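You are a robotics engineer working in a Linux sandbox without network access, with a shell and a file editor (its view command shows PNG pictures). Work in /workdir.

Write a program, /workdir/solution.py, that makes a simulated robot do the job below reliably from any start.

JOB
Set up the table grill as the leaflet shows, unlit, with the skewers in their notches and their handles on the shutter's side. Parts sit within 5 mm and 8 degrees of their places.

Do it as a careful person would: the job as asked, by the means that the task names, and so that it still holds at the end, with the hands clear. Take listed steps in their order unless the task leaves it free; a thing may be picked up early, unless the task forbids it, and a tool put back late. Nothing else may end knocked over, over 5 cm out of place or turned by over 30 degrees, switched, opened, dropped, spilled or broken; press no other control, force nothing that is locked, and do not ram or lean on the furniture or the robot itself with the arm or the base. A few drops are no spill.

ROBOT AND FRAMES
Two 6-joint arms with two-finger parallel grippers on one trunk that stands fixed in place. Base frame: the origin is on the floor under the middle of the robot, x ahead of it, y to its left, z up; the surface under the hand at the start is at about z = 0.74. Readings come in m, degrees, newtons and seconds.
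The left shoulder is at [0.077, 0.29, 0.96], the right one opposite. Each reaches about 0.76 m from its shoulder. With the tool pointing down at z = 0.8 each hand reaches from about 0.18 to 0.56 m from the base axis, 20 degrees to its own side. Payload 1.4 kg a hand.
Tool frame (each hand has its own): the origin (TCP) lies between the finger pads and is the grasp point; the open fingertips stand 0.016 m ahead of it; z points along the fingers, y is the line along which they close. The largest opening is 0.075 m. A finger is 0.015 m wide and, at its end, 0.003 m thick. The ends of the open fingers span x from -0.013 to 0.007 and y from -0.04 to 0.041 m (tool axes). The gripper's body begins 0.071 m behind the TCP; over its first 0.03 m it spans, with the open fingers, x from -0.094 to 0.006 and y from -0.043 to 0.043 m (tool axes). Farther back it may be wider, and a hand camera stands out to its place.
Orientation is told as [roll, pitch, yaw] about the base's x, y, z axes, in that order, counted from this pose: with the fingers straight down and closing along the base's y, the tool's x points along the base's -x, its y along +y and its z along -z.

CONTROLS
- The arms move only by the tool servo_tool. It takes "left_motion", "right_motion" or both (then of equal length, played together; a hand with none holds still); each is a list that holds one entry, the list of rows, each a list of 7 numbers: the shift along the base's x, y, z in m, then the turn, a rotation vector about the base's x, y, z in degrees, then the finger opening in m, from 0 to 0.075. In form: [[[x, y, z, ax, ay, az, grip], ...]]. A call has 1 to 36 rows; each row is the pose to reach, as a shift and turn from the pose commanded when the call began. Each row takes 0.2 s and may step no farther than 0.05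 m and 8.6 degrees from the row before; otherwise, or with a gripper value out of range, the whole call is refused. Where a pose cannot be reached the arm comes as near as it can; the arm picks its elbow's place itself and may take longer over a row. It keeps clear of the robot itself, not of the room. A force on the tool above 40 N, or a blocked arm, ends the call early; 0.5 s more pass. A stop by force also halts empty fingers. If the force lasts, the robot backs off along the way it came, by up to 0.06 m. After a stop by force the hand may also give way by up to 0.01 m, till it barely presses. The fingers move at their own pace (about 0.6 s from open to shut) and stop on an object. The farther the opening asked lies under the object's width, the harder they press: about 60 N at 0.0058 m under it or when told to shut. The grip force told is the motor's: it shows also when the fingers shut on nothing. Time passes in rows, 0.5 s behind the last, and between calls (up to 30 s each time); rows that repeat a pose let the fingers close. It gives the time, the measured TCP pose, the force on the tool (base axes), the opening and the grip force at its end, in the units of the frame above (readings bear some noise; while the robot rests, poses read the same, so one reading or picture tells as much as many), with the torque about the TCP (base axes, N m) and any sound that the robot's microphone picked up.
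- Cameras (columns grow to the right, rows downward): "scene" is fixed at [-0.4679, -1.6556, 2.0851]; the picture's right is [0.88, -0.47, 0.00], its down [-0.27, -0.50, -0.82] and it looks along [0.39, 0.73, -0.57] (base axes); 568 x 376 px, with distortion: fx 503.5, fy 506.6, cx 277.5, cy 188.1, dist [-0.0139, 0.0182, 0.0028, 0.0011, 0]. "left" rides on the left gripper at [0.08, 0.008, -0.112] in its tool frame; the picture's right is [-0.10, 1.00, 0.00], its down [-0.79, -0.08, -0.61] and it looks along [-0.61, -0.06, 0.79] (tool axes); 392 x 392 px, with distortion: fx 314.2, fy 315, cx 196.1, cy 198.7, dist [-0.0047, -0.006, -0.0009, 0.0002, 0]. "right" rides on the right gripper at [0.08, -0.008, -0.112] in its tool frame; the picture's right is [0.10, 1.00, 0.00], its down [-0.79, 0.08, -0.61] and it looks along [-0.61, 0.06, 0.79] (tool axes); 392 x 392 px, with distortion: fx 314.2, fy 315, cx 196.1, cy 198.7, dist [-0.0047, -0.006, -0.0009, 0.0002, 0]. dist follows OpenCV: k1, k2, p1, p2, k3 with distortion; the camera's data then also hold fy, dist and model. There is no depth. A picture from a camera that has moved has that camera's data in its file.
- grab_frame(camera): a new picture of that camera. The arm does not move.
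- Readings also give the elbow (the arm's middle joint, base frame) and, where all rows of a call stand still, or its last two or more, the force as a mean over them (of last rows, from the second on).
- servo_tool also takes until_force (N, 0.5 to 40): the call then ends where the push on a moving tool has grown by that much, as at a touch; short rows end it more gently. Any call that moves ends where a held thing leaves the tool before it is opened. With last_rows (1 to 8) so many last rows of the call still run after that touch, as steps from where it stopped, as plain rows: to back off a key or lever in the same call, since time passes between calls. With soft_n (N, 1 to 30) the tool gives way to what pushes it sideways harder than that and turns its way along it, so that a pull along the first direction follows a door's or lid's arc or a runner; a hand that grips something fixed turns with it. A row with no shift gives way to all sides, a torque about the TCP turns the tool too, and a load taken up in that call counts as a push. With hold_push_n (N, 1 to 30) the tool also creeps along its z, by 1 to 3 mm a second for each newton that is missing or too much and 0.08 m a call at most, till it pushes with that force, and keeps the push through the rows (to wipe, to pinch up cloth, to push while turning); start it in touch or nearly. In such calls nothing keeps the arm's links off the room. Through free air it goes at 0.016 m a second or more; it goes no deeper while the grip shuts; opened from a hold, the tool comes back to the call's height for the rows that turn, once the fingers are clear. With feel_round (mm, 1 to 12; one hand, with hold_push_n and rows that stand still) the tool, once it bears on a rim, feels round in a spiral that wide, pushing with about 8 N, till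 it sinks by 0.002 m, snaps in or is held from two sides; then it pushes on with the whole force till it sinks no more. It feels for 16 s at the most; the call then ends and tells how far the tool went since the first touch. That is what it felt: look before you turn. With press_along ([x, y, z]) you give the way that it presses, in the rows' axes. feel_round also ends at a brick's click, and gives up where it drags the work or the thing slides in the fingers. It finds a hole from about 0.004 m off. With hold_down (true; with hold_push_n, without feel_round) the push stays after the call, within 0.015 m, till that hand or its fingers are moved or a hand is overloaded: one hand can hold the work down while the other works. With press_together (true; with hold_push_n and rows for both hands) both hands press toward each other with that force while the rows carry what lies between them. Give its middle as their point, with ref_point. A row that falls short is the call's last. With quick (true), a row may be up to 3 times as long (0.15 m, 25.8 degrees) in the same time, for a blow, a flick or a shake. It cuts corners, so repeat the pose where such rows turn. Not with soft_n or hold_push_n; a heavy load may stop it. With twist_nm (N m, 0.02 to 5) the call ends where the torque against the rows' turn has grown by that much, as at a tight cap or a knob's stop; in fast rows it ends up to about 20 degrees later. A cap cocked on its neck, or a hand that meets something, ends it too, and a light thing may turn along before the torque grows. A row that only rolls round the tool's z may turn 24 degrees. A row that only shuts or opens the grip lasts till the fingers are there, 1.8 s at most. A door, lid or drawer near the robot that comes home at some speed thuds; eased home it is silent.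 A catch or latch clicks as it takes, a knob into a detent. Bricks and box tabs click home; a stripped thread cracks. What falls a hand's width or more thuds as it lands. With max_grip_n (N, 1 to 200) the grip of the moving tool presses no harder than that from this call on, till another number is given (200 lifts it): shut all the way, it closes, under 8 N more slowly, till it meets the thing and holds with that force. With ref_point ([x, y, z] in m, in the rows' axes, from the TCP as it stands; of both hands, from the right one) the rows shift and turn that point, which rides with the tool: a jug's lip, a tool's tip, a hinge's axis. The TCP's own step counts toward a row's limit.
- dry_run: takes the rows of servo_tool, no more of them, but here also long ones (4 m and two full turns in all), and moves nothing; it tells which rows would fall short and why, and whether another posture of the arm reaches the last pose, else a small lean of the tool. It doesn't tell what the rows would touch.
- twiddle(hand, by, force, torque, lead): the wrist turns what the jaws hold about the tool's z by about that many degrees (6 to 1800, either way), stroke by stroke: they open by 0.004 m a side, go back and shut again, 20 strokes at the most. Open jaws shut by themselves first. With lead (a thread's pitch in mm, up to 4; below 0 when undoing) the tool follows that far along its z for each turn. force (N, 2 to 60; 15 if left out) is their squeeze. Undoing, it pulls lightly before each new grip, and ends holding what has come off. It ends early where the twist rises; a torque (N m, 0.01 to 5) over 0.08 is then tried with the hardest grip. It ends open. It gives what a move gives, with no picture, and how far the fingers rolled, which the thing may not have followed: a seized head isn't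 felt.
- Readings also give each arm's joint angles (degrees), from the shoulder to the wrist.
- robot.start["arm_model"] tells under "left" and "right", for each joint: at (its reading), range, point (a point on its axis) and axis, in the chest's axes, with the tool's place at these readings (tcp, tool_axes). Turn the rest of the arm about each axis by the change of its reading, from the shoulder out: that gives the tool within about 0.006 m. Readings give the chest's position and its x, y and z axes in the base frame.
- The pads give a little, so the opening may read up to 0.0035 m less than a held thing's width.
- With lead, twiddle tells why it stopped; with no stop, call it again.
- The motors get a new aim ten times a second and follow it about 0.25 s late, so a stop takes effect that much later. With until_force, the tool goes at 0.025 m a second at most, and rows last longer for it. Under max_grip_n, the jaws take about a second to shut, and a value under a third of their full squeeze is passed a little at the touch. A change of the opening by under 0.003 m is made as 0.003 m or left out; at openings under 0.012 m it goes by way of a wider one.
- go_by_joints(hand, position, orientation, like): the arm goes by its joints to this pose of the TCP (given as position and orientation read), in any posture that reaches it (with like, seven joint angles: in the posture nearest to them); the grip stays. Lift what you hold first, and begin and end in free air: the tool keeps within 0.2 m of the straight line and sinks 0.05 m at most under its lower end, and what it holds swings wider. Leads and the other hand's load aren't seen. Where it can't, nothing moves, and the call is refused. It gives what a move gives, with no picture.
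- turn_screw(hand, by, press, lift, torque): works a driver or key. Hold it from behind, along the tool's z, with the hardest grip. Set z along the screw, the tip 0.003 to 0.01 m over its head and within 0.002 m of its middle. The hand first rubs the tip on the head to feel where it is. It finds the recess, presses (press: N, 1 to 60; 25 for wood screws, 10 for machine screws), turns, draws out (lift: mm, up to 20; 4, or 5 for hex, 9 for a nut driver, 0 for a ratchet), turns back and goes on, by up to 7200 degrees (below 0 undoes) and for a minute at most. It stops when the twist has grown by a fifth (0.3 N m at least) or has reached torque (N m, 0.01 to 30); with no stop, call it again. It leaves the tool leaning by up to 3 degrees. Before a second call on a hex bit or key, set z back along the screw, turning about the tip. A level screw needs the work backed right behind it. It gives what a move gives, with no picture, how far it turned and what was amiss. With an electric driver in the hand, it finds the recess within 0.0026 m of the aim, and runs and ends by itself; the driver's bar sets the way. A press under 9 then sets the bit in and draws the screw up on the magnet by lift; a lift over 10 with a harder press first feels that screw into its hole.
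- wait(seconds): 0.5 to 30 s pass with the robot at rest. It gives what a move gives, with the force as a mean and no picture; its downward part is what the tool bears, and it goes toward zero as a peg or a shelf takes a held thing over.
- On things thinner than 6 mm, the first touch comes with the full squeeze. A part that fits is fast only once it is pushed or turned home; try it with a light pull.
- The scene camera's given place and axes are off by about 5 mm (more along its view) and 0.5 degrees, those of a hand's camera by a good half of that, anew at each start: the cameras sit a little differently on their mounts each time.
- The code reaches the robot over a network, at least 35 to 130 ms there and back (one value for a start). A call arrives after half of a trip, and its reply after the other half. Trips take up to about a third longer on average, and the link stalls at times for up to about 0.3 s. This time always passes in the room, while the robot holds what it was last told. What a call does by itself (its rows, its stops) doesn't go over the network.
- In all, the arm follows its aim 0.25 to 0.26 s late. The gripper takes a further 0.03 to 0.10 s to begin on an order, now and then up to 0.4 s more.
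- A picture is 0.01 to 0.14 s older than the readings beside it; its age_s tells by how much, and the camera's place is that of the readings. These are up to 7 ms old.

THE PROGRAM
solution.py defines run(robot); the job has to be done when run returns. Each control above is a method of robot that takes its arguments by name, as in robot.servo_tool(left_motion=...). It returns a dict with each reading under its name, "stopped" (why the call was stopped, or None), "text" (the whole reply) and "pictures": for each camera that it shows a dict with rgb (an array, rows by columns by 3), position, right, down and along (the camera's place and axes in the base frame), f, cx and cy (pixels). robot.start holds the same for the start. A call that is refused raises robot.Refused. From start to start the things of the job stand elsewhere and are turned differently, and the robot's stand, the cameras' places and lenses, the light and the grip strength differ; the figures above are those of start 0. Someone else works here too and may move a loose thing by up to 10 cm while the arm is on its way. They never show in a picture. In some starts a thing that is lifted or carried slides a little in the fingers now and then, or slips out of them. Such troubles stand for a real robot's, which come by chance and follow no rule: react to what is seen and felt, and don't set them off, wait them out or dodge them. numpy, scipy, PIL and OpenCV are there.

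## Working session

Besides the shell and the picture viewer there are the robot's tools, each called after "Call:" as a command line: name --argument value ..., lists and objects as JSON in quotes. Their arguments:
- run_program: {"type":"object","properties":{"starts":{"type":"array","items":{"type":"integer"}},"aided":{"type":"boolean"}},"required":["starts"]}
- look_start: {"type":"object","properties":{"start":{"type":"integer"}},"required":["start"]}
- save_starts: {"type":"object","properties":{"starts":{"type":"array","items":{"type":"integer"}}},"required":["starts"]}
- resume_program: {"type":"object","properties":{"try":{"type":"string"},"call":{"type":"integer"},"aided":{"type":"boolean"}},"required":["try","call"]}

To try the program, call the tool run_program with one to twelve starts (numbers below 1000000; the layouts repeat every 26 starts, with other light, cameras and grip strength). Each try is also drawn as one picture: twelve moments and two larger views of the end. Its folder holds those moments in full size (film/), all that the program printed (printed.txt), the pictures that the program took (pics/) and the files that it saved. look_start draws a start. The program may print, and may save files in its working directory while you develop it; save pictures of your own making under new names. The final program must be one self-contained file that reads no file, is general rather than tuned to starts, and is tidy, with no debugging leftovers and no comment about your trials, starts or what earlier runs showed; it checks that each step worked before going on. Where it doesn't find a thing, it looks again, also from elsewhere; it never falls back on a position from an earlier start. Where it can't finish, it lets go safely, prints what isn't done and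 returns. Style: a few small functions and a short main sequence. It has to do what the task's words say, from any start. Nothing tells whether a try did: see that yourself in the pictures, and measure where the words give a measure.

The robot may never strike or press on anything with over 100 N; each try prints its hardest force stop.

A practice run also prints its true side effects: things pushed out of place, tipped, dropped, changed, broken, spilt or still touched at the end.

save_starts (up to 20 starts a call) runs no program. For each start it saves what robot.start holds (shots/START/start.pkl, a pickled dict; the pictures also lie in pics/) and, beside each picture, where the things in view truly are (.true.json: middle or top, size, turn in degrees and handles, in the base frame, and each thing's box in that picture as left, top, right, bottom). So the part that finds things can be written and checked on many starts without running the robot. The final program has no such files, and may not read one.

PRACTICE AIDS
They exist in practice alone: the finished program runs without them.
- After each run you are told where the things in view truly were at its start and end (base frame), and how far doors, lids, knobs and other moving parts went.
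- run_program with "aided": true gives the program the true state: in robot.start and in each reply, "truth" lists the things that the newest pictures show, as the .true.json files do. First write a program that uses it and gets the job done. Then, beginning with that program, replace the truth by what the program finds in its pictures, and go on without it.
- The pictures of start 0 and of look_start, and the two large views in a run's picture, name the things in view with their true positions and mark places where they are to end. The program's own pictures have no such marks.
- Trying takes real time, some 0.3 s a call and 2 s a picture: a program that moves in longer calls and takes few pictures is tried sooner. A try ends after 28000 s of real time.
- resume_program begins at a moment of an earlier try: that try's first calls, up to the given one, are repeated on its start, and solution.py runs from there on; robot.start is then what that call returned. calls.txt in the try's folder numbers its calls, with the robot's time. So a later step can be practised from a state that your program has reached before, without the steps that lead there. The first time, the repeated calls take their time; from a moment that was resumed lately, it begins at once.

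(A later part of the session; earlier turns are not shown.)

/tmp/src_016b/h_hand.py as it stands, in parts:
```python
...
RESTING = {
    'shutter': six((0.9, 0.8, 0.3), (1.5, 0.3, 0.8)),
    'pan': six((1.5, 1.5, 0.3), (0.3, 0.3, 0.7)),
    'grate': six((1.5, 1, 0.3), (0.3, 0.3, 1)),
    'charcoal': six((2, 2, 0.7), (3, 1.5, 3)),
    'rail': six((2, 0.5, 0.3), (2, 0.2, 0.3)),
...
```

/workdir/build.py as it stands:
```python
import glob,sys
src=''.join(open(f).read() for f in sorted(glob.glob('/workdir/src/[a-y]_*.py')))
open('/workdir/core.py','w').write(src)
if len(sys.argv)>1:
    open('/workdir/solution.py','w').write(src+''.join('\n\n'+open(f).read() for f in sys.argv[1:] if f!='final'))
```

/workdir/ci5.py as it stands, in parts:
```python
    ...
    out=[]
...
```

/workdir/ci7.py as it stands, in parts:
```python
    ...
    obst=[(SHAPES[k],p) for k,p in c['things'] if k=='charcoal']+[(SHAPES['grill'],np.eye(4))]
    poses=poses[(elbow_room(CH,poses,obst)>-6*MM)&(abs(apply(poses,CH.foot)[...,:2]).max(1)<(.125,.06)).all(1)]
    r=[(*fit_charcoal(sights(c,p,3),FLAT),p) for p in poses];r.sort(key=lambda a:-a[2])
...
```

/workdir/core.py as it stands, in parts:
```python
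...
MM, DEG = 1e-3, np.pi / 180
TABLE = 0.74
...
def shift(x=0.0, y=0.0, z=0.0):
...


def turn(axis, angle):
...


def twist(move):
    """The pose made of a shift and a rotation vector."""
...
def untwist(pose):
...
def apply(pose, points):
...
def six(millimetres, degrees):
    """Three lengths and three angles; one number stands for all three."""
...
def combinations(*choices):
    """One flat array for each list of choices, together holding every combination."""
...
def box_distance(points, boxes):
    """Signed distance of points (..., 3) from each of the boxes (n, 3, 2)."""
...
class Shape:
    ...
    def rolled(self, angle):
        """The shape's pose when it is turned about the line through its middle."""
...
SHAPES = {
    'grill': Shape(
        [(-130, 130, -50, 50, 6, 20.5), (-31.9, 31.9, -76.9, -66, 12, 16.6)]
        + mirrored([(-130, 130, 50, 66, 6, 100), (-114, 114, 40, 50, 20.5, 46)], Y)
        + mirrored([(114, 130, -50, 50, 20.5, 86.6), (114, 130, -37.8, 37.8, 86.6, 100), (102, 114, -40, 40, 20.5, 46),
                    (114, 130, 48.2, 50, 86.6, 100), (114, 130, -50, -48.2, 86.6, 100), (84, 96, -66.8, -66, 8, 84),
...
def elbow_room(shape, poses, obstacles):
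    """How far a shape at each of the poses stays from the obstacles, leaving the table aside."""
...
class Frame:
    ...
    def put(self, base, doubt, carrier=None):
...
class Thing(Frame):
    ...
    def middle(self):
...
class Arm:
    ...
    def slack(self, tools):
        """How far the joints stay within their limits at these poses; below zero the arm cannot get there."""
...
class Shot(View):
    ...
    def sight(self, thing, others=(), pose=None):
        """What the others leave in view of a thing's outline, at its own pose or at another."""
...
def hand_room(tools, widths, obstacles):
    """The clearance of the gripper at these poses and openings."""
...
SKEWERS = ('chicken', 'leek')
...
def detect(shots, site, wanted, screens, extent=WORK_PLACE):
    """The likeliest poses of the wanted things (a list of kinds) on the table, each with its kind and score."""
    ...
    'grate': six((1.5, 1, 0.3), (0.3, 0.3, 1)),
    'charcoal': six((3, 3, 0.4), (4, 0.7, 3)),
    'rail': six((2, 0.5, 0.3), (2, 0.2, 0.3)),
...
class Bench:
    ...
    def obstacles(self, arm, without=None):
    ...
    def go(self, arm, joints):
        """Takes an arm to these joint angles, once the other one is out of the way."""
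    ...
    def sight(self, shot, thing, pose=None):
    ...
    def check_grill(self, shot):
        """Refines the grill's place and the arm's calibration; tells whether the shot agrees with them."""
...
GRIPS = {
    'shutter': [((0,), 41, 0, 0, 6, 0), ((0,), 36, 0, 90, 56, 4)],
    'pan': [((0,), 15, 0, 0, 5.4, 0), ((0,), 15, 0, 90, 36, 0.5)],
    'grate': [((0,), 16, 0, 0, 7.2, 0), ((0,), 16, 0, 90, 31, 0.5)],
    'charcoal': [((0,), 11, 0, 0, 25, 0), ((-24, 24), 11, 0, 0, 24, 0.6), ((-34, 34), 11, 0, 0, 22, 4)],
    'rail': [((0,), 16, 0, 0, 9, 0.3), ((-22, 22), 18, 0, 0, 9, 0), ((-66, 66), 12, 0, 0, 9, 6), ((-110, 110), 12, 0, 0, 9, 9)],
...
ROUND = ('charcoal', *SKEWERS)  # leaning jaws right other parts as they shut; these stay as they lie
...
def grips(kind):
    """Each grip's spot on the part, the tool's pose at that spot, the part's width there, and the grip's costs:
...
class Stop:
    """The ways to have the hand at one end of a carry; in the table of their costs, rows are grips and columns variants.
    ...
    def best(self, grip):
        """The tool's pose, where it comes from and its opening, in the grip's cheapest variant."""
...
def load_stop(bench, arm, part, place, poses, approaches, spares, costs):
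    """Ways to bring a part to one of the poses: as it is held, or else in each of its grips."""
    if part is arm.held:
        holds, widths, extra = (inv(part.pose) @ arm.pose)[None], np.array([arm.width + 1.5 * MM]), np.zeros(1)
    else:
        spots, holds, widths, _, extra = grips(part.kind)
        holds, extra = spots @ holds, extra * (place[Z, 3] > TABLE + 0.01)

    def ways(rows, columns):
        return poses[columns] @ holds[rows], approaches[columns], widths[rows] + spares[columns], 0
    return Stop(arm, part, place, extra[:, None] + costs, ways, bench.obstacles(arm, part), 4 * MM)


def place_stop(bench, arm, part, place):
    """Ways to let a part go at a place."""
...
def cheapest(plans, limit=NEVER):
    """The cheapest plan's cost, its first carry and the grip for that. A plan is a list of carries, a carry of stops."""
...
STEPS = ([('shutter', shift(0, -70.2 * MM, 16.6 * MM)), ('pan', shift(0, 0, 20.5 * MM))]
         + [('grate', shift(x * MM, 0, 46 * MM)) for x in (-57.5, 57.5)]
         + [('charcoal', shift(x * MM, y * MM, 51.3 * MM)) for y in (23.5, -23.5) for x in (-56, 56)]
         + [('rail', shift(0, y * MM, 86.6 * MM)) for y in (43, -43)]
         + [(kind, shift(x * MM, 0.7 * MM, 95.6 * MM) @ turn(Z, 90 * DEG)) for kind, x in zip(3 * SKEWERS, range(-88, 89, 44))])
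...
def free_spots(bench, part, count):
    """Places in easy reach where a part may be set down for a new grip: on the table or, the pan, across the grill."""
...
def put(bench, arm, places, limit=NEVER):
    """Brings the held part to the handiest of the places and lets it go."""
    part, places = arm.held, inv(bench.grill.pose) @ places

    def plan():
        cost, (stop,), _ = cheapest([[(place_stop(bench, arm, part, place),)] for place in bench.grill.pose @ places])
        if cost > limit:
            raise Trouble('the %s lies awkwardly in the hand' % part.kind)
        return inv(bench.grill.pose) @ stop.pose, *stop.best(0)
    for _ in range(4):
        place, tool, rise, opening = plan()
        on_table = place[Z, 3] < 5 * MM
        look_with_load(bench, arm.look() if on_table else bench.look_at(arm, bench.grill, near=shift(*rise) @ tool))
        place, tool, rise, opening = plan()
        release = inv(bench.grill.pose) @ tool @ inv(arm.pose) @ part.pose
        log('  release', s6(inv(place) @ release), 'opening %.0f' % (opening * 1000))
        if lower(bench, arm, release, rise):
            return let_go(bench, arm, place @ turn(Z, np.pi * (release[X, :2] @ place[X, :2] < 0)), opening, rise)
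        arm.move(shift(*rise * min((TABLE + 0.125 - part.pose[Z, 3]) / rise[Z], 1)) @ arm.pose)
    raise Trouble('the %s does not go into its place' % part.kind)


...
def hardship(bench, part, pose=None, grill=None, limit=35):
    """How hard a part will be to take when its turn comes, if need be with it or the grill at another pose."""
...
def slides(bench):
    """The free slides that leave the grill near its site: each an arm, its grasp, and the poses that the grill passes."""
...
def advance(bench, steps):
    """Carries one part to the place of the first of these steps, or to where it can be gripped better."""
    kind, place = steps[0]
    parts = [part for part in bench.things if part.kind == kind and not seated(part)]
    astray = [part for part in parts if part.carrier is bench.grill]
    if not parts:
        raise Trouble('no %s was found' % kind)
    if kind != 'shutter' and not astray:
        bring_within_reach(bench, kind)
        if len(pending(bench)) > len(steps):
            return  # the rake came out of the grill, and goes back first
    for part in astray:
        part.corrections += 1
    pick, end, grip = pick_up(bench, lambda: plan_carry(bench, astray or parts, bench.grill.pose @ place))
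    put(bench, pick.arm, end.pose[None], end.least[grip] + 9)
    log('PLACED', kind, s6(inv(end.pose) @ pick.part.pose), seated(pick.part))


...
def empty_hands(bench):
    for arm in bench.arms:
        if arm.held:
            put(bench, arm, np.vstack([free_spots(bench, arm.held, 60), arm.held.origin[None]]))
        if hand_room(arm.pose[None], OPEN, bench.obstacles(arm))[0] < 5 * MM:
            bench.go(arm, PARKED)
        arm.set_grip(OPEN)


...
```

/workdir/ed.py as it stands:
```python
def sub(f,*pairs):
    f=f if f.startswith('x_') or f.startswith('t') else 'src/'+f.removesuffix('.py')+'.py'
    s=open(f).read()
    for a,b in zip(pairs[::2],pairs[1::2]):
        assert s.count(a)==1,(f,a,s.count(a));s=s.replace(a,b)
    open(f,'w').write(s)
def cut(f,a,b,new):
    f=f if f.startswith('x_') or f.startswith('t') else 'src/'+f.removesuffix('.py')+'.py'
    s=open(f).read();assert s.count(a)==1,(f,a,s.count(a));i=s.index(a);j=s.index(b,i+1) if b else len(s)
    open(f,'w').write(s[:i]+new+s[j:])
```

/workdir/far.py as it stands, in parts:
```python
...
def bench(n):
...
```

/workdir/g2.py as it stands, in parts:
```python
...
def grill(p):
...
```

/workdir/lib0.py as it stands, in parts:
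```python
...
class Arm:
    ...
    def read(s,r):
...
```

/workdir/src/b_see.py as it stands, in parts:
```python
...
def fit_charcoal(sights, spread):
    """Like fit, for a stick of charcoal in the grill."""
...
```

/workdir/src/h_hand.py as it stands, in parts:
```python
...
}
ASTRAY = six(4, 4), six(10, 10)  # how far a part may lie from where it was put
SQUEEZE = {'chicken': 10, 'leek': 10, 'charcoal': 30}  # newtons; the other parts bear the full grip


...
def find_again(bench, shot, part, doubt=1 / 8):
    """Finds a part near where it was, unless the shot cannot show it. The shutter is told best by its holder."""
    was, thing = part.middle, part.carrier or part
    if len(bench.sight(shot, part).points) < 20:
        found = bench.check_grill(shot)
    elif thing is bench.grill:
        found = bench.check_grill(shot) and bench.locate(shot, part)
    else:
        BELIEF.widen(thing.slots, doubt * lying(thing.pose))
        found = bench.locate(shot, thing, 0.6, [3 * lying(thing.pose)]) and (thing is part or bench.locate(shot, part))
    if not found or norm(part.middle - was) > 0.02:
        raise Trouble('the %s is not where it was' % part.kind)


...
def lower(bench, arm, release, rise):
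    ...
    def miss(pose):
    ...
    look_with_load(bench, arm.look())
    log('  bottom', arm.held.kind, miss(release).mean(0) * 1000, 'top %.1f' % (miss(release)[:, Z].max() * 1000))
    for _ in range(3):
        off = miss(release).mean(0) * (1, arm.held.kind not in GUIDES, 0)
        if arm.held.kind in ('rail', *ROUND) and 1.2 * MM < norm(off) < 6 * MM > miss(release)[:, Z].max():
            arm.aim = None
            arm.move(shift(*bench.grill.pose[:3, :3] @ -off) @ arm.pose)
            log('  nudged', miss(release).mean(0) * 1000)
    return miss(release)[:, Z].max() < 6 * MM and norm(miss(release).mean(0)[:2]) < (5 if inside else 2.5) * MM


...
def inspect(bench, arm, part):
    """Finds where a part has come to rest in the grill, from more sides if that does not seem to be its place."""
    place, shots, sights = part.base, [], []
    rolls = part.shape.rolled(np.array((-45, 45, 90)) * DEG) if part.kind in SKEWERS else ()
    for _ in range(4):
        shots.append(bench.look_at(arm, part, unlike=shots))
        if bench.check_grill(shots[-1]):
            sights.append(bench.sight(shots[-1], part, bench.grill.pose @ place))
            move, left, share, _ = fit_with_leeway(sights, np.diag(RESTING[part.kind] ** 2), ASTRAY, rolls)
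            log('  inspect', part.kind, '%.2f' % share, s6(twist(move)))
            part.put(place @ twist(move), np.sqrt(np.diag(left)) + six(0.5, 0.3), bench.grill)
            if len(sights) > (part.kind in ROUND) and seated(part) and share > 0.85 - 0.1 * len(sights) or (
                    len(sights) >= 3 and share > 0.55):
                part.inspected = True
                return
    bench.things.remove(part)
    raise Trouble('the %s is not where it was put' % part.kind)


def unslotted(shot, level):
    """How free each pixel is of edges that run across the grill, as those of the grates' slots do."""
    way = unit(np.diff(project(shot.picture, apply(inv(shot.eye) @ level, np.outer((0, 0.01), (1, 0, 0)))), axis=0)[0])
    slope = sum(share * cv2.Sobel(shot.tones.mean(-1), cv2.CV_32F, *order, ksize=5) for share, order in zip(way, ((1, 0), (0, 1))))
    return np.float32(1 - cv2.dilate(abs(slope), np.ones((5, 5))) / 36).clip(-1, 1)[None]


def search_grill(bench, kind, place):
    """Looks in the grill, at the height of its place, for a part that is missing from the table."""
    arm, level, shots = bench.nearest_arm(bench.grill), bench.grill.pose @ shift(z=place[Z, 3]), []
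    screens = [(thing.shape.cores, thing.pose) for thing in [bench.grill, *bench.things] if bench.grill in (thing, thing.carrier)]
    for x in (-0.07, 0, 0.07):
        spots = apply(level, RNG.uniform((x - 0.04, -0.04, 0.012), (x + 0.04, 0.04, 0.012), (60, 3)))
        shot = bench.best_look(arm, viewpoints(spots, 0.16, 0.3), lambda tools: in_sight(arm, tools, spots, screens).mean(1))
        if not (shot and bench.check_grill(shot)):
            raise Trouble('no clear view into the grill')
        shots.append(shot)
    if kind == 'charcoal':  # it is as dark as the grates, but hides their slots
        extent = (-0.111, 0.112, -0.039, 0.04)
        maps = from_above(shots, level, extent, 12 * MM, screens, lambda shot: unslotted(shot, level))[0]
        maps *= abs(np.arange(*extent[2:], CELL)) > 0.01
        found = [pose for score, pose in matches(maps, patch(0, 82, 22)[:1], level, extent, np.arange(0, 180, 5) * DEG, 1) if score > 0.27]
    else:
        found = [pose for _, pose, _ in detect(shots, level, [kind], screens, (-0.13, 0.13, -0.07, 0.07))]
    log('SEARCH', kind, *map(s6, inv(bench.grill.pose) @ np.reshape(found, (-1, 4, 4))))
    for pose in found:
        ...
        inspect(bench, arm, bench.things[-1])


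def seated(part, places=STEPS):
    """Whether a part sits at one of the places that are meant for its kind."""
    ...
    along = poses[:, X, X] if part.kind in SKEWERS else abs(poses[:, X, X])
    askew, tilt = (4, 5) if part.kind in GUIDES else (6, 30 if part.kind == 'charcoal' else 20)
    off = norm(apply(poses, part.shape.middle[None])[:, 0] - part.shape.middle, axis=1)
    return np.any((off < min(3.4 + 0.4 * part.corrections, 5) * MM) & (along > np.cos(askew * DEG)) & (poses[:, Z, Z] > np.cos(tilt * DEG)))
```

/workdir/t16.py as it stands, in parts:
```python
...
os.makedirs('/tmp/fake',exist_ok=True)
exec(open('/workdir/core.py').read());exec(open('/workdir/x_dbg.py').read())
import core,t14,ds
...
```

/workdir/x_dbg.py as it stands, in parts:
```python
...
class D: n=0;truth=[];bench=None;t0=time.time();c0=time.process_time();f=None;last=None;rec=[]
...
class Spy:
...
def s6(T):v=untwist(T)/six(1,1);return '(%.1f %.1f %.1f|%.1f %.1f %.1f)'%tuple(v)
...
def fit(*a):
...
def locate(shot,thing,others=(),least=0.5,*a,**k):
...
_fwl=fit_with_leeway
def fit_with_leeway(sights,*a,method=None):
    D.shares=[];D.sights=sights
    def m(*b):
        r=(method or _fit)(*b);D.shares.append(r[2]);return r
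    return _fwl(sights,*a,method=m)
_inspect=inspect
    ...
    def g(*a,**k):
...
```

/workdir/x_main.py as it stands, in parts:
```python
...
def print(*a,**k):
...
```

```bash
cd /workdir; sed -i 's/elbow_room(CH,poses,obst)/elbow_room(CH,shift(z=TABLE)@poses,[(s,shift(z=TABLE)@p) for s,p in obst])/' ci7.py
export OMP_NUM_THREADS=1; (python ci7.py 0 > /tmp/c0.txt 2>&1 &  python ci7.py 5 > /tmp/c1.txt 2>&1; wait); cat /tmp/c0.txt /tmp/c1.txt
```

```text
80 1 best 1.18 err 0.3 best other 0.86
12 2 best 0.93 err 0.6 best other 0.56
24 2 best 1.06 err 0.4 best other 0.47
34 2 best 1.09 err 1.2 best other 0.72
80 2 best 1.05 err 1.2 best other 0.80
80 3 best 0.88 err 0.3 best other 0.61
12 3 best 0.91 err 0.9 best other 0.46
54 3 best 0.86 err 0.8 best other 0.70
55 3 best 0.94 err 1.6 best other 0.71
80 2 best 0.84 err 1.8 best other 0.73
26 3 best 1.26 err 0.8 best other 0.55
26 1 best 1.24 err 0.5 best other 0.60
56 1 best 1.17 err 1.8 best other 0.84
15 1 best 1.09 err 1.5 best other 0.65
14 14 383.7036533355713
54 1 best 1.14 err 3.0 best other 0.65
12 1 best 1.17 err 2.1 best other 0.66
17 3 best 1.23 err 1.9 best other 0.72
54 2 best 1.05 err 1.1 best other 0.68
28 3 best 0.96 err 0.6 best other 0.47
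80 3 best 0.85 err 0.6 best other 0.74
80 3 best 0.75 err 1.4 best other 0.67
80 3 best 0.82 err 2.8 best other 0.60
80 2 best 0.77 err 0.9 best other 0.62
80 2 best 1.08 err 0.7 best other 0.61
18 1 best 1.32 err 0.5 best other 0.56
34 1 best 0.74 err 1.2 best other 0.50
80 1 best 0.92 err 0.6 best other 0.57
80 2 best 0.90 err 1.0 best other 0.68
14 14 416.95346212387085
```

```bash
cd /workdir; cat > /tmp/e3.py <<'EOF'
from ed import *
sub('f_bench',"'charcoal': six((3, 3, 0.4), (4, 0.7, 3)),","'charcoal': six((7, 7, 0.01), (0.01, 0.01, 9)),")
sub('h_hand',"""    place, shots, sights = part.base, [], []
    rolls = part.shape.rolled(np.array((-45, 45, 90)) * DEG) if part.kind in SKEWERS else ()
""","""    place, shots, sights = part.base, [], []
    rolls = part.shape.rolled(np.array((-45, 45, 90)) * DEG) if part.kind in SKEWERS else ()
    leeways, method = ([TUMBLED] * (not seated(part)), fit_charcoal) if part.kind == 'charcoal' else (ASTRAY, fit)
""","np.diag(RESTING[part.kind] ** 2), ASTRAY, rolls)","np.diag(RESTING[part.kind] ** 2), leeways, rolls, method)",
"ASTRAY = six(4, 4), six(10, 10)  # how far a part may lie from where it was put\n",
"ASTRAY = six(4, 4), six(10, 10)  # how far a part may lie from where it was put\nTUMBLED = six((7, 7, 6), (0, 10, 15))  # the same for charcoal that may lie on top of something\n",
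"found = bench.check_grill(shot) and bench.locate(shot, part)","found = bench.check_grill(shot) and (part.kind == 'charcoal' or bench.locate(shot, part))",
"min(3.4 + 0.4 * part.corrections, 5)","min(3.8 + 0.3 * part.corrections, 5)","else (6, 30 if","else (6.5, 30 if")
cut('h_hand','def unslotted(','def search_grill(','''def likeliest_charcoal(bench, shots, level):
    """Of all the poses in which a stick of charcoal could rest in the grill, the one that the shots bear out best."""
    stick, spread = SimpleNamespace(shape=SHAPES['charcoal']), np.diag(RESTING['charcoal'] ** 2)
    x, y, z, yaw = combinations(np.linspace(-0.096, 0.096, 9), (-0.024, 0, 0.024), (0, 0.02), np.arange(0, 180, 30) * DEG)
    poses = level @ shift(x, y, z) @ turn(Z, yaw)
    poses = poses[(abs(elbow_room(stick.shape, poses, bench.obstacles(bench.arms[0])) + 2 * MM) < 4 * MM)
                  & (abs(apply(inv(level) @ poses, stick.shape.foot)[..., :2]).max(1) < (0.125, 0.06)).all(1)]
    fits = [(*fit_charcoal([bench.sight(shot, stick, pose) for shot in shots], spread), pose) for pose in poses]
    move, _, share, pose = max(fits, key=lambda fit: fit[2])
    return [pose @ twist(move)] * (share > 0.55)


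''')
cut('h_hand',"    if kind == 'charcoal':  # it is as dark","    else:\n        found = [pose for _, pose, _ in detect(shots, level","    if kind == 'charcoal':\n        found = likeliest_charcoal(bench, shots, level)\n")
sub('x_dbg.py',"def fit_with_leeway(sights,*a,method=None):\n    D.shares=[];D.sights=sights\n    def m(*b):\n        r=(method or _fit)(*b);D.shares.append(r[2]);return r\n    return _fwl(sights,*a,method=m)",
"def fit_with_leeway(sights,sp,lee,jumps=(),method=None):\n    D.shares=[];D.sights=sights\n    def m(*b):\n        r=(fit_charcoal if method is fit_charcoal else _fit)(*b);D.shares.append(r[2]);return r\n    return _fwl(sights,sp,lee,jumps,m)")
# relay tolerance
sub('h_hand',"""    return miss(release)[:, Z].max() < 6 * MM and norm(miss(release).mean(0)[:2]) < (5 if inside else 2.5) * MM""",
"""    leeway = 10 if not 0.01 < release[Z, 3] < 0.1 or norm(release[:2, 3]) > 0.12 else 5 if inside else 2.5
    return miss(release)[:, Z].max() < 6 * MM and norm(miss(release).mean(0)[:2]) < leeway * MM""")
EOF
PYTHONPATH=. python /tmp/e3.py; python build.py; grep -n "release\[Z, 3\]" src/h_hand.py
```

```text
163:    if part.kind not in GUIDES or norm(release[:2, 3]) > 0.08 or release[Z, 3] > (GUIDES[part.kind][0] + 20) * MM:
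184:    bench.go(arm, arm.joints_for(aim(shift(*way * max(release[Z, 3] + rise[Z] - first[Z, 3], 0.025)) @ first)))
195:    for pose in shift(z=np.arange(0, (inside or [first])[-1][Z, 3] - release[Z, 3] + 1e-6, 0.018)[::-1]) @ release:
208:    leeway = 10 if not 0.01 < release[Z, 3] < 0.1 or norm(release[:2, 3]) > 0.12 else 5 if inside else 2.5
```

```bash
cd /workdir; cat > /tmp/e4.py <<'EOF'
from ed import *
sub('h_hand',"    leeway = 10 if not 0.01 < release[Z, 3] < 0.1 or norm(release[:2, 3]) > 0.12 else 5 if inside else 2.5\n",
"    leeway = 5 if inside else 2.5 if arm.held.kind in ROUND and arm.held.middle[Z] > TABLE + 0.05 else 10\n")
sub('g_grip',"    return Stop(arm, part, place, extra[:, None] + costs, ways, bench.obstacles(arm, part), 4 * MM)",
"    return Stop(arm, part, inv(bench.grill.pose) @ place, extra[:, None] + costs, ways, bench.obstacles(arm, part), 4 * MM)",
'''"""Ways to bring a part to one of the poses: as it is held, or else in each of its grips."""''',
'''"""Ways to bring a part to one of the poses: as it is held, or else in each of its grips. The grill is the stop's frame."""''')
sub('h_hand','''    """Brings the held part to the handiest of the places and lets it go."""
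    part, places = arm.held, inv(bench.grill.pose) @ places
''','''    """Brings the held part to the handiest of the places, seen from the grill, and lets it go."""
    part = arm.held
''',"return inv(bench.grill.pose) @ stop.pose, *stop.best(0)","return stop.pose, *stop.best(0)")
sub('j_main',"put(bench, arm, np.vstack([free_spots(bench, arm.held, 60), arm.held.origin[None]]))","put(bench, arm, inv(bench.grill.pose) @ np.vstack([free_spots(bench, arm.held, 60), arm.held.origin[None]]))",
"s6(inv(end.pose) @ pick.part.pose)","s6(inv(bench.grill.pose @ end.pose) @ pick.part.pose)")
EOF
PYTHONPATH=. python /tmp/e4.py; python build.py
cat > sl1.py <<'EOF'
import sys
exec(open('/workdir/far.py').read().split("if __name__=='__main__':\n  for n in range")[0])
def log(*a):pass
def strain(bench, grill, limit=12):
    trial = copy(bench)
    trial.grill, trial.things = SimpleNamespace(pose=grill), [thing for thing in bench.things if thing.kind == 'leaflet']
    stick = SimpleNamespace(kind='charcoal')
    return [np.clip(cheapest([[(place_stop(trial, arm, stick, grill @ place),)] for arm in bench.arms], limit)[0], 3, limit) for _, place in STEPS[6:8]]
for n in map(int,sys.argv[1:]):
    b=bench(n);g=b.grill.pose;allt=b.things
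    parts=[p for p in b.things if p.kind in GRIPS and p.kind!='shutter' and box_distance(apply(inv(g), p.middle[None]), b.grill.shape.bounds[None]) < 0.13]
    print(n,'grill',s6(g),[(p.kind,(apply(inv(g),p.middle[None])[0,:2]*1000).round().tolist()) for p in parts])
    print('   now',np.array(strain(b,g,35)),np.array([hardship(b,p) for p in parts]))
    b.things=[t for t in allt if t.kind!='charcoal'];S=list(slides(b));b.things=allt
    for arm,grasp,path in S:
        t=time.time();blk=[i for i,p in enumerate(parts) if p.kind=='charcoal' and elbow_room(b.grill.shape,path[1:],[(p.shape,p.pose)]).min()<6*MM]
        print('  ',arm.side[0],(untwist(inv(g)@path[-1])/six(1,1))[[0,1,5]].round(),np.array(strain(b,path[-1])),np.array([0 if i in blk else hardship(b,p,grill=path[-1],limit=20) for i,p in enumerate(parts)]).round(),'%.0fs'%(time.time()-t),flush=True)
EOF
export OMP_NUM_THREADS=1; (python sl1.py 8 23 > /tmp/c0.txt 2>&1 &  python sl1.py 16 > /tmp/c1.txt 2>&1; wait); cat /tmp/c0.txt /tmp/c1.txt
```

```text
Still running in the background as job /tmp/bash_jobs.1000/8b93a6b3b454 (pid 14245).
```

```bash
cat /tmp/c0.txt /tmp/c1.txt
```

```text
8 grill (616.4 -37.0 740.0|0.0 0.0 -90.0) [('grate', [227.0, -56.0]), ('charcoal', [-76.0, -107.0]), ('charcoal', [33.0, -110.0]), ('rail', [-20.0, -161.0]), ('chicken', [-195.0, 134.0])]
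   now [13.019 11.391] [ 3.     3.     3.     3.    14.132]
   r [ 23. -13.   2.] [12.    8.84] [ 3.  3.  0.  3. 14.] 73s
   r [ 13. -23.  -7.] [11.103  3.102] [ 3.  0.  0.  3. 14.] 71s
   r [ 21. -36. -12.] [4.092 3.   ] [ 3.  0.  0.  3. 14.] 32s
   r [  0. -26. -15.] [8.365 3.   ] [ 3.  0.  0.  3. 14.] 32s
   r [-13. -23. -18.] [9.803 3.   ] [ 3.  0.  0.  3. 14.] 34s
   l [26.  0.  0.] [12.    11.028] [ 3.  3.  3.  3. 14.] 76s
   l [ 23. -13.  11.] [ 5.82 12.  ] [ 3.  0.  0.  3. 14.] 53s
   l [ 13. -23.  19.] [ 3. 12.] [ 3.  0.  0.  3. 14.] 34s
   l [-13. -23.  19.] [ 3. 12.] [ 3.  0.  0.  3. 14.] 36s
16 grill (616.4 -37.0 740.0|0.0 0.0 -90.0) [('pan', [254.0, 104.0]), ('grate', [203.0, -59.0]), ('charcoal', [-109.0, 135.0]), ('charcoal', [73.0, -122.0]), ('rail', [-13.0, -167.0])]
   now [13.019 11.391] [ 3.  3. 35.  3.  3.]
   r [  0. -26. -15.] [8.365 3.   ] [ 3.  3. 20.  0.  3.] 34s
   r [-13. -23. -18.] [9.803 3.   ] [ 3.  3. 20.  0.  3.] 36s
   l [-13. -23.  19.] [ 3. 12.] [ 3.  3. 20.  3.  3.] 44s
   l [-23. -13.  11.] [ 3.243 12.   ] [ 3.  3. 20.  3.  3.] 67s
   l [-26.   0.   0.] [12. 12.] [ 3.  3. 20.  3.  3.] 76s
   r [-13. -23. -19.] [9.803 3.   ] [ 3.  3. 20.  0.  3.] 35s
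   r [-23. -13. -11.] [12.     3.243] [ 3.  3. 20.  3.  3.] 47s
   r [-26.   0.  -0.] [12. 12.] [ 3.  3. 20.  3.  3.] 59s
```

```bash
cd /workdir; kill -- -$(cat /tmp/bash_jobs.1000/8b93a6b3b454/pid); cat /tmp/c0.txt | tail -12; cat > sl2.py <<'EOF'
import sys
exec(open('/workdir/far.py').read().split("if __name__=='__main__':\n  for n in range")[0])
def log(*a):pass
def strain(bench, grill, drop, room):
    spots, holds, widths, costs, _ = grips('charcoal');out=[]
    for _, place in STEPS[6:8]:
        tools = grill @ shift(z=drop*MM) @ place @ (spots @ holds)[costs < 3]
        tools = tools[hand_room(tools, 29*MM, [(bench.grill.shape, grill)]) > room*MM]
        out.append(max(arm.slack(tools).max() for arm in bench.arms) / DEG)
    return np.round(out).astype(int).tolist()
V=((2,1),(4,0),(6,1),(6,0),(8,0),(11,0))
b=bench(8);g=b.grill.pose
for m,c in (((0,0,0),(13,11.4)),((23,-13,2),(12,8.8)),((13,-23,-7),(11.1,3.1)),((21,-36,-12),(4.1,3)),((0,-26,-15),(8.4,3)),((-13,-23,-18),(9.8,3)),((23,-13,11),(5.8,12)),((-23,-13,11),(3.2,12)),((0,-41,0),0),((0,-41,-10),0),((0,-41,-20),0),((0,-41,10),0),((0,-41,20),0),((-20,-36,0),0),((20,-36,0),0)):
    t=time.time();print(m,c,[strain(b,g@shift(m[0]*MM,m[1]*MM)@turn(Z,m[2]*DEG),*v) for v in V],'%.2f'%(time.time()-t))
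for n in range(26):
    b=bench(n);g=b.grill.pose
    if g[0,3]>.53:print(n,s6(g),[strain(b,g,*v) for v in V])
EOF
export OMP_NUM_THREADS=1; python sl2.py
```

```text
8 grill (616.4 -37.0 740.0|0.0 0.0 -90.0) [('grate', [227.0, -56.0]), ('charcoal', [-76.0, -107.0]), ('charcoal', [33.0, -110.0]), ('rail', [-20.0, -161.0]), ('chicken', [-195.0, 134.0])]
   now [13.019 11.391] [ 3.     3.     3.     3.    14.132]
   r [ 23. -13.   2.] [12.    8.84] [ 3.  3.  0.  3. 14.] 73s
   r [ 13. -23.  -7.] [11.103  3.102] [ 3.  0.  0.  3. 14.] 71s
   r [ 21. -36. -12.] [4.092 3.   ] [ 3.  0.  0.  3. 14.] 32s
   r [  0. -26. -15.] [8.365 3.   ] [ 3.  0.  0.  3. 14.] 32s
   r [-13. -23. -18.] [9.803 3.   ] [ 3.  0.  0.  3. 14.] 34s
   l [26.  0.  0.] [12.    11.028] [ 3.  3.  3.  3. 14.] 76s
   l [ 23. -13.  11.] [ 5.82 12.  ] [ 3.  0.  0.  3. 14.] 53s
   l [ 13. -23.  19.] [ 3. 12.] [ 3.  0.  0.  3. 14.] 34s
   l [-13. -23.  19.] [ 3. 12.] [ 3.  0.  0.  3. 14.] 36s
   l [-26.   0.   0.] [12. 12.] [ 3.  3.  3.  3. 15.] 95s
(0, 0, 0) (13, 11.4) [[-3, -3], [-3, -3], [-3, -3], [-3, -3], [-3, -3], [-3, -3]] 3.26
(23, -13, 2) (12, 8.8) [[-3, -3], [-3, -3], [-3, -3], [-3, -3], [-3, -3], [-3, -3]] 2.29
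(13, -23, -7) (11.1, 3.1) [[-3, -3], [-3, 2], [-3, 2], [-3, 2], [-3, 10], [-3, 17]] 2.47
(21, -36, -12) (4.1, 3) [[-3, 19], [-3, 25], [-3, 25], [-3, 25], [-3, 27], [-3, 32]] 1.92
(0, -26, -15) (8.4, 3) [[-3, 17], [-3, 25], [-3, 25], [-3, 25], [-3, 28], [-3, 28]] 3.15
(-13, -23, -18) (9.8, 3) [[-3, 20], [-3, 28], [-3, 28], [-3, 28], [-3, 30], [-3, 30]] 3.24
(23, -13, 11) (5.8, 12) [[-3, -3], [-3, -3], [-3, -3], [-3, -3], [3, -3], [3, -3]] 3.06
(-23, -13, 11) (3.2, 12) [[-3, -3], [0, -3], [-1, -3], [-1, -3], [11, -3], [11, -3]] 2.76
(0, -41, 0) 0 [[-3, -3], [-3, -2], [-3, -3], [-3, -3], [-3, 5], [-2, 14]] 3.03
(0, -41, -10) 0 [[-3, 16], [-3, 23], [-3, 23], [-3, 23], [-3, 26], [-3, 30]] 2.66
(0, -41, -20) 0 [[-3, 34], [-3, 35], [-3, 35], [-3, 35], [5, 37], [5, 40]] 3.03
(0, -41, 10) 0 [[5, -3], [15, -3], [15, -3], [15, -3], [23, -3], [23, -3]] 2.42
(0, -41, 20) 0 [[25, -3], [33, -3], [33, -3], [33, -3], [35, -3], [35, -3]] 2.57
(-20, -36, 0) 0 [[-3, -3], [-3, -3], [-3, -3], [-3, -3], [-3, -3], [-1, 7]] 1.53
(20, -36, 0) 0 [[-3, -3], [-3, -1], [-3, -3], [-3, -1], [-3, 5], [-3, 13]] 1.51
8 (616.4 -37.0 740.0|0.0 0.0 -90.0) [[-3, -3], [-3, -3], [-3, -3], [-3, -3], [-3, -3], [-3, -3]]
13 (565.4 13.0 740.0|0.0 0.0 -90.0) [[-3, -3], [0, -3], [-1, -3], [-1, -3], [7, 4], [17, 13]]
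16 (616.4 -37.0 740.0|0.0 0.0 -90.0) [[-3, -3], [-3, -3], [-3, -3], [-3, -3], [-3, -3], [-3, -3]]
18 (565.4 13.0 740.0|0.0 0.0 -90.0) [[-3, -3], [0, -3], [-1, -3], [-1, -3], [7, 4], [17, 13]]
23 (615.4 63.0 740.0|0.0 0.0 -90.0) [[-3, -3], [-3, -3], [-3, -3], [-3, -3], [-3, -3], [-3, -3]]
```

```bash
cd /workdir; for s in 112 86 120 94 101 127; do echo == $s; grep -E "release|opened|inspected charcoal|FAILED|slide short|PLACED charcoal|  after" runs/025_start$s/log.txt | awk '/PLACED pan|charcoal|FAILED|slide|after|opened|release/' | sed -n '1,200p' | grep -A100 -m1 "opened" | cut -c1-120 | head -42; done
```

```text
== 112
[172]   opened TRUE [1.  1.1 0.2] yaw -7 tilt 0
[181]   inspected charcoal 0.78/0.77/0.82 err [-0.2  4.6 -0.1] tilt 0 TRUE [1.  1.1 0.2] yaw -7 tilt 0
[181] PLACED charcoal (-0.8 5.3 -0.1|1.6 0.6 1.5) False
[192]   release (0.0 -0.0 -1.0|-0.0 -0.0 -0.0) opening 33
[201]   release (-0.0 -0.0 -1.0|-0.0 -0.0 -0.0) opening 33
[210] FAILED stopped in row 5 (right hand): the held thing left the tool; the commanded pose is now the measured one
[332]   inspected charcoal 0.80/0.83/0.84 err [-1.  -0.  -0.9] tilt 75 TRUE [-3.   7.1  1.2] yaw -5 tilt 75
[343]   release (0.0 -0.0 2.0|-0.0 -6.3 179.9) opening 33
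[352]   before release TRUE [0.  1.1 4.2] yaw 1 tilt 75
[354]   opened TRUE [ 0.  -0.9  1.2] yaw 1 tilt 75
[363]   inspected charcoal 0.79/0.79/0.79 err [-0.8  5.8 -1.4] tilt 75 TRUE [ 0.  -0.9  1.2] yaw 1 tilt 75
[363] PLACED charcoal (-0.9 4.2 -0.2|-1.3 -4.8 -178.9) False
[374]   release (-0.0 0.0 2.0|-0.0 0.0 180.0) opening 34
[381]   before release TRUE [-4.  -2.9  5.2] yaw 2 tilt 71
[383]   opened TRUE [-5.   3.1  1.2] yaw 1 tilt 103
[392]   inspected charcoal 0.85/0.87 err [-0.1  0.4 -1.2] tilt 103 TRUE [-5.   3.1  1.2] yaw 0 tilt 103
[392] PLACED charcoal (-6.0 2.1 0.1|2.1 -5.8 -178.6) False
[401] FAILED stopped in row 4 (right hand): the held thing left the tool; the commanded pose is now the measured one
[526]   inspected charcoal 0.80/0.86/0.87 err [ 0.3  0.2 -0.7] tilt 103 TRUE [-13.   13.1   1.2] yaw 3 tilt 103
[537] FAILED stopped in row 1 (left hand): the held thing left the tool; the commanded pose is now the measured one
[549]   inspected charcoal 0.82/0.85/0.85 err [ 0.5  4.2 -0.5] tilt 98 TRUE [-12.   15.1   1.2] yaw 0 tilt 98
[591] FAILED stopped in row 1 (left hand): the held thing left the tool; the commanded pose is now the measured one
[603]   inspected charcoal 0.82/0.80/0.84 err [-1.1  4.4 -0.7] tilt 98 TRUE [-11.   15.1   1.2] yaw 0 tilt 98
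[647] FAILED stopped in row 1 (left hand): the held thing left the tool; the commanded pose is now the measured one
[659]   inspected charcoal 0.84/0.86/0.90 err [-1.   2.6 -0.7] tilt 99 TRUE [-9.  14.1  1.2] yaw 1 tilt 99
[700] FAILED stopped in row 1 (right hand): the held thing left the tool; the commanded pose is now the measured one
[713]   inspected charcoal 0.71/0.81/0.85 err [-19.8 -11.1  -0.3] tilt 103 TRUE [7.  7.1 1.2] yaw -14 tilt 103
[756] FAILED the charcoal was not gripped well
== 86
[174]   opened TRUE [-3.   0.1  0.2] yaw 0 tilt 0
[181]   inspected charcoal 0.79/0.83/0.90 err [1.4 0.6 0.1] tilt 0 TRUE [-4.   1.1  0.2] yaw 1 tilt 0
[181] PLACED charcoal (-2.6 2.3 0.3|3.0 -0.0 0.6) True
[194]   release (0.0 -0.0 6.0|-0.0 -12.6 179.6) opening 27
[201]   before release TRUE [ 2.  -1.9  7.2] yaw 1 tilt 18
[203]   opened TRUE [3.  4.1 0.2] yaw -11 tilt 0
[212]   inspected charcoal 0.86/0.80 err [-0.5  0.8 -0.2] tilt 0 TRUE [3.  4.1 0.2] yaw -11 tilt 0
[212] PLACED charcoal (2.5 4.7 0.0|-0.1 1.5 169.2) False
[225]   release (-0.0 -0.0 2.0|0.0 -6.3 179.9) opening 26
[235]   before release TRUE [-3.   0.1  2.2] yaw 1 tilt 17
[237]   opened TRUE [-3.   1.1  0.2] yaw -2 tilt 0
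[246]   inspected charcoal 0.87/0.87 err [2.8 0.3 0.2] tilt 0 TRUE [-3.   1.1  0.2] yaw -2 tilt 0
[246] PLACED charcoal (-0.3 1.9 0.4|0.3 -3.0 177.4) True
[246] FAILED no way to handle the charcoal
[285] FAILED no way to handle the charcoal
== 120
[393]   opened TRUE [-0.5 -2.6  1.2] yaw 3 tilt 103
[402]   inspected charcoal 0.80/0.85/0.86 err [ 2.6 -0.7 -0.7] tilt 103 TRUE [-0.5 -2.6  1.2] yaw 3 tilt 103
[402] PLACED charcoal (2.3 -3.5 0.5|4.3 0.5 -0.1) False
[413]   release (0.0 -0.0 2.0|8.0 -0.0 -0.0) opening 32
[421]   before release TRUE [-1.5 -2.3  1.2] yaw 2 tilt 108
[423]   opened TRUE [-0.7 -3.5  1.2] yaw 2 tilt 103
[430]   inspected charcoal 0.90/0.90 err [ 0.6  4.2 -1.3] tilt 103 TRUE [-0.7 -3.5  1.2] yaw 2 tilt 103
[430] PLACED charcoal (-0.3 -0.3 -0.1|-3.6 0.3 -3.2) True
[441]   release (0.0 -0.0 2.0|0.0 -12.6 179.6) opening 27
[450]   before release TRUE [2.4 1.7 2.2] yaw -1 tilt 20
[452]   opened TRUE [ 3.9 -0.7  1.2] yaw 7 tilt 1
[461]   inspected charcoal 0.82/0.85/0.81 err [ 1.2 -0.2 -0.4] tilt 0 TRUE [ 3.9 -0.7  0.2] yaw 8 tilt 0
[461] PLACED charcoal (5.3 -1.3 -0.1|0.1 -2.7 -172.3) False
[472]   release (-0.0 0.0 2.0|0.0 0.0 180.0) opening 30
[482]   before release TRUE [-1.7  1.6  4.2] yaw -2 tilt 20
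[484]   opened TRUE [0.9 4.1 1.2] yaw 2 tilt 3
[493]   inspected charcoal 0.88/0.89 err [-1.5  0.4 -0.1] tilt 0 TRUE [0.9 4.1 0.2] yaw 3 tilt 0
[493] PLACED charcoal (-0.1 4.4 0.1|2.0 -1.7 -179.2) False
[504]   release (-0.0 -0.0 2.0|0.0 0.0 180.0) opening 32
[514]   before release TRUE [ 4.9 -0.9  3.2] yaw -3 tilt 19
[516]   opened TRUE [7.3 0.6 0.2] yaw -3 tilt 0
[525]   inspected charcoal 0.80/0.82/0.84 err [ 0.5  4.8 -0.6] tilt 0 TRUE [7.3 0.6 0.2] yaw -3 tilt 0
[525] PLACED charcoal (7.8 5.3 -0.4|-0.4 1.1 176.7) False
[536]   release (0.0 -0.0 2.0|-0.0 0.0 180.0) opening 26
[543]   before release TRUE [-0.2 -0.8  6.2] yaw 3 tilt 19
[545]   opened TRUE [-0.3  3.3  0.2] yaw 7 tilt 0
[552]   inspected charcoal 0.88/0.87 err [-0.5  0.3  0.1] tilt 0 TRUE [-0.3  3.3  0.2] yaw 7 tilt 0
[552] PLACED charcoal (-0.6 3.5 0.3|0.8 -0.6 -174.8) True
[564]   release (-0.0 0.0 2.0|-4.0 -0.0 0.0) opening 35
[571]   before release TRUE [ 27.1 -89.2 -47.8] yaw -8 tilt 4
[573]   opened TRUE [ 27.1 -89.2 -51.8] yaw -8 tilt 0
[576] PLACED charcoal (0.1 -0.0 -0.0|-0.0 -0.0 -0.0) False
[590]   release (-0.0 0.0 6.0|-0.0 12.6 179.6) opening 29
[597]   before release TRUE [3.9 1.3 5.2] yaw -1 tilt 8
[599]   opened TRUE [3.9 1.3 0.2] yaw 4 tilt 0
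[608]   inspected charcoal 0.83/0.83/0.75 err [-0.8  0.4 -0.1] tilt 0 TRUE [3.9 1.3 0.2] yaw 4 tilt 0
[608] PLACED charcoal (2.8 2.4 0.1|-0.3 4.7 -175.7) False
[626] FAILED the grill is not where it was
[630]   release (0.0 0.0 6.0|-0.0 0.0 180.0) opening 32
[637]   before release TRUE [  60.3 -149.4  -42.8] yaw 69 tilt 6
[639]   opened TRUE [  64.7 -152.5  -51.8] yaw 76 tilt 0
[675]   after (-13.0 -22.5 0.0|-0.0 0.0 7.4) 20 50.0
== 94
[467]   opened TRUE [3.2 5.1 0.2] yaw 1 tilt 0
[476]   inspected charcoal 0.85/0.85 err [ 1.6  1.3 -0.3] tilt 0 TRUE [3.2 5.1 0.2] yaw 1 tilt 0
[476] PLACED charcoal (3.2 6.2 -0.1|0.7 0.6 0.1) False
[484] FAILED stopped in row 1 (right hand): the held thing left the tool; the commanded pose is now the measured one
[497]   inspected charcoal 0.82/0.86/0.77 err [12.7  0.8 -0.9] tilt 0 TRUE [-6.8 12.8  0.2] yaw 2 tilt 0
[544]   release (0.0 0.0 2.0|-4.0 0.0 -0.0) opening 35
[552]   before release TRUE [-7.9  0.5  6.2] yaw 1 tilt 8
[554]   opened TRUE [-8.9  0.8  0.2] yaw -2 tilt 0
[563]   inspected charcoal 0.82/0.83/0.87 err [0.  1.  0.1] tilt 0 TRUE [-8.9  0.8  0.2] yaw -2 tilt 0
[563] PLACED charcoal (-9.4 2.5 0.3|2.1 0.6 0.3) False
[576]   release (-0.0 -0.0 2.0|8.0 0.0 0.0) opening 28
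[583]   before release TRUE [0.7 3.9 4.2] yaw -1 tilt 5
[585]   opened TRUE [0.  5.1 0.2] yaw -1 tilt 0
[588] PLACED charcoal (-0.3 1.3 -0.0|-0.1 0.0 0.1) False
[606]   release (-0.0 -0.0 6.0|0.0 0.0 0.0) opening 35
[615]   before release TRUE [-6.7 -2.1  9.2] yaw -1 tilt 4
[617]   opened TRUE [-6.3 -1.1  0.2] yaw 0 tilt 0
[624]   inspected charcoal 0.79/0.83/0.84 err [ 6.   1.  -0.2] tilt 0 TRUE [-6.3 -1.1  0.2] yaw 0 tilt 0
[624] PLACED charcoal (-0.4 0.6 -0.1|-2.0 -0.1 1.4) True
[637]   release (0.0 -0.0 2.0|8.0 -0.0 0.0) opening 28
[644]   before release TRUE [-1.7 -3.2  5.2] yaw 1 tilt 12
[646]   opened TRUE [-3.5  0.6  0.2] yaw 1 tilt 0
[653]   inspected charcoal 0.82/0.88/0.83 err [ 0.7 -0.1 -0.3] tilt 0 TRUE [-3.5  0.6  0.2] yaw 1 tilt 0
[653] PLACED charcoal (-3.0 0.8 -0.0|-2.3 -0.0 1.7) True
[667]   release (0.0 0.0 18.0|-8.0 -0.0 -0.0) opening 27
[677]   before release TRUE [-6.3 -1.1  0.2] yaw 0 tilt 0
[679]   opened TRUE [-6.3 -1.1  0.2] yaw 0 tilt 0
[688]   inspected charcoal 0.85/0.86 err [-1.7  0.8  0. ] tilt 0 TRUE [11.9  0.5  0.2] yaw -3 tilt 0
[688] PLACED charcoal (10.1 1.3 0.2|-1.0 0.4 -2.3) False
[701]   release (-0.0 -0.0 6.0|-0.0 -0.0 0.0) opening 28
[711]   before release TRUE [-6.3 -1.1  0.2] yaw 0 tilt 0
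[713]   opened TRUE [-6.  -0.2  0.2] yaw 0 tilt 0
[722]   inspected charcoal 0.81/0.90/0.92 err [-0.2  0.8 -3.6] tilt 0 TRUE [ 5.2 -3.6  0.2] yaw -2 tilt 0
[722] PLACED charcoal (7.0 -3.6 -3.3|-3.9 -3.7 -1.4) False
[735]   release (-0.0 0.0 2.0|-4.0 0.0 0.0) opening 28
[745]   before release TRUE [2.1 2.8 6.2] yaw 1 tilt 3
[747]   opened TRUE [-6.  -0.2  0.2] yaw 0 tilt 0
[754]   inspected charcoal 0.88/0.89 err [ 2.2 -0.3 -0.3] tilt 0 TRUE [-1.7  0.9  0.2] yaw -1 tilt 0
[754] PLACED charcoal (0.4 0.8 -0.1|-0.5 -0.1 1.4) True
[766] FAILED no way to handle the charcoal
[772]   release (-0.0 0.0 -1.0|0.0 0.0 -0.0) opening 33
[779]   before release TRUE [  57.9 -201.   -50.8] yaw -65 tilt 5
== 101
[613]   opened TRUE [4.  2.1 0.2] yaw -5 tilt 0
[622]   inspected charcoal 0.85/0.81 err [-2.5  0.9  0.1] tilt 0 TRUE [4.  2.1 0.2] yaw -5 tilt 0
[622] PLACED charcoal (1.7 3.7 0.4|-1.4 -5.7 174.8) True
[636]   release (-0.0 -0.0 6.0|0.0 -18.8 179.0) opening 28
[644]   before release TRUE [ 2.  -0.9  4.2] yaw 1 tilt 14
[646]   opened TRUE [2.  2.1 0.2] yaw 4 tilt 0
[655]   inspected charcoal 0.89/0.90 err [0.2 0.6 0.1] tilt 0 TRUE [2.  2.1 0.2] yaw 3 tilt 0
[655] PLACED charcoal (2.2 2.5 0.3|-0.2 -0.3 -178.1) False
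[667]   release (-0.0 -0.0 2.0|0.0 0.0 180.0) opening 34
[676]   before release TRUE [4.  3.1 2.2] yaw 0 tilt 10
[678]   opened TRUE [3.  2.1 0.2] yaw 3 tilt 0
[687]   inspected charcoal 0.85/0.90 err [-1.   0.1  0.5] tilt 0 TRUE [3.  2.1 0.2] yaw 3 tilt 0
[687] PLACED charcoal (2.0 2.6 0.7|-0.2 3.3 -177.1) True
[698]   release (-0.0 -0.0 2.0|-0.0 -0.0 180.0) opening 35
[708]   before release TRUE [ 139.  -114.9  -46.8] yaw -88 tilt 1
[710]   opened TRUE [ 140.  -118.9  -51.8] yaw -89 tilt 0
[713] PLACED charcoal (0.0 -0.0 -0.0|0.0 0.0 180.0) False
[725] FAILED no way to handle the charcoal
[730]   release (0.0 0.0 2.0|-0.0 0.0 -0.0) opening 32
[738]   before release TRUE [  15.  -104.9  -48.8] yaw 17 tilt 4
[740]   opened TRUE [  16.  -106.9  -51.8] yaw 18 tilt 0
[794]   release (-0.0 0.0 18.0|0.0 0.0 -0.0) opening 27
[802]   before release TRUE [ 3.   1.1 17.2] yaw -2 tilt 3
[804]   opened TRUE [3.  3.1 0.2] yaw -8 tilt 0
[813]   inspected charcoal 0.82/0.85/0.86 err [-1.9  0.9 -0.1] tilt 0 TRUE [3.  3.1 0.2] yaw -8 tilt 0
[813] PLACED charcoal (1.0 3.2 0.1|-3.9 -0.3 -8.1) False
[813] FAILED no way to handle the charcoal
== 127
[341]   opened TRUE [1.  3.1 0.2] yaw -6 tilt 0
[348]   inspected charcoal 0.93 err [-3.  -0.4 -0.1] tilt 0 TRUE [1.  3.1 0.2] yaw -6 tilt 0
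[348] PLACED charcoal (-1.9 2.7 0.2|0.4 -1.5 175.4) True
[351] FAILED the charcoal is not where it was
[401]   release (0.0 -0.0 2.0|-0.0 -18.8 179.0) opening 27
[411]   before release TRUE [-2.   0.1  2.2] yaw 1 tilt 20
[413]   opened TRUE [-2.   2.1  0.2] yaw 4 tilt 0
[420]   inspected charcoal 0.87/0.86 err [ 2.7  0.  -0.1] tilt 0 TRUE [-2.   1.1  0.2] yaw 2 tilt 0
[420] PLACED charcoal (0.7 1.4 0.1|-0.3 2.3 -178.7) True
[430]   release (-0.0 0.0 -1.0|0.0 -0.0 180.0) opening 35
[438]   before release TRUE [127.  -61.9 -49.8] yaw 62 tilt 1
[440]   opened TRUE [128.  -63.9 -51.8] yaw 62 tilt 0
[443] PLACED charcoal (0.0 0.0 -0.0|-0.0 0.0 180.0) False
[449] FAILED the charcoal is not where it was
[495]   release (0.0 -0.0 -1.0|-0.0 0.0 -0.0) opening 35
[502]   before release TRUE [ 164.  -121.9  -50.8] yaw 43 tilt 0
[504]   opened TRUE [ 164.  -121.9  -51.8] yaw 43 tilt 0
[507] PLACED charcoal (-0.0 0.0 0.0|0.0 -0.0 -0.0) False
[521] FAILED no way to handle the charcoal
[525]   release (0.0 0.0 2.0|-4.0 0.0 0.0) opening 34
[532]   before release TRUE [-363.  -132.9  -50.8] yaw -19 tilt 4
[534]   opened TRUE [-363.  -131.9  -51.8] yaw -19 tilt 0
[588]   release (0.0 0.0 18.0|-0.0 -0.0 -0.0) opening 27
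[597]   before release TRUE [-1.   1.1 16.2] yaw -1 tilt 2
[599]   opened TRUE [-1.   2.1  0.2] yaw -6 tilt 0
[606]   inspected charcoal 0.96 err [ 0.1  0.5 -0.1] tilt 0 TRUE [-1.   2.1  0.2] yaw -6 tilt 0
[606] PLACED charcoal (-0.9 1.9 0.1|-3.4 -0.0 -5.8) True
[631] FAILED no way to handle the rail
[633]   release (-0.0 -0.0 1.0|-0.0 -0.0 0.0) opening 20
[640]   before release TRUE [ -57.  -186.4  -85.6] yaw 0 tilt 1
```

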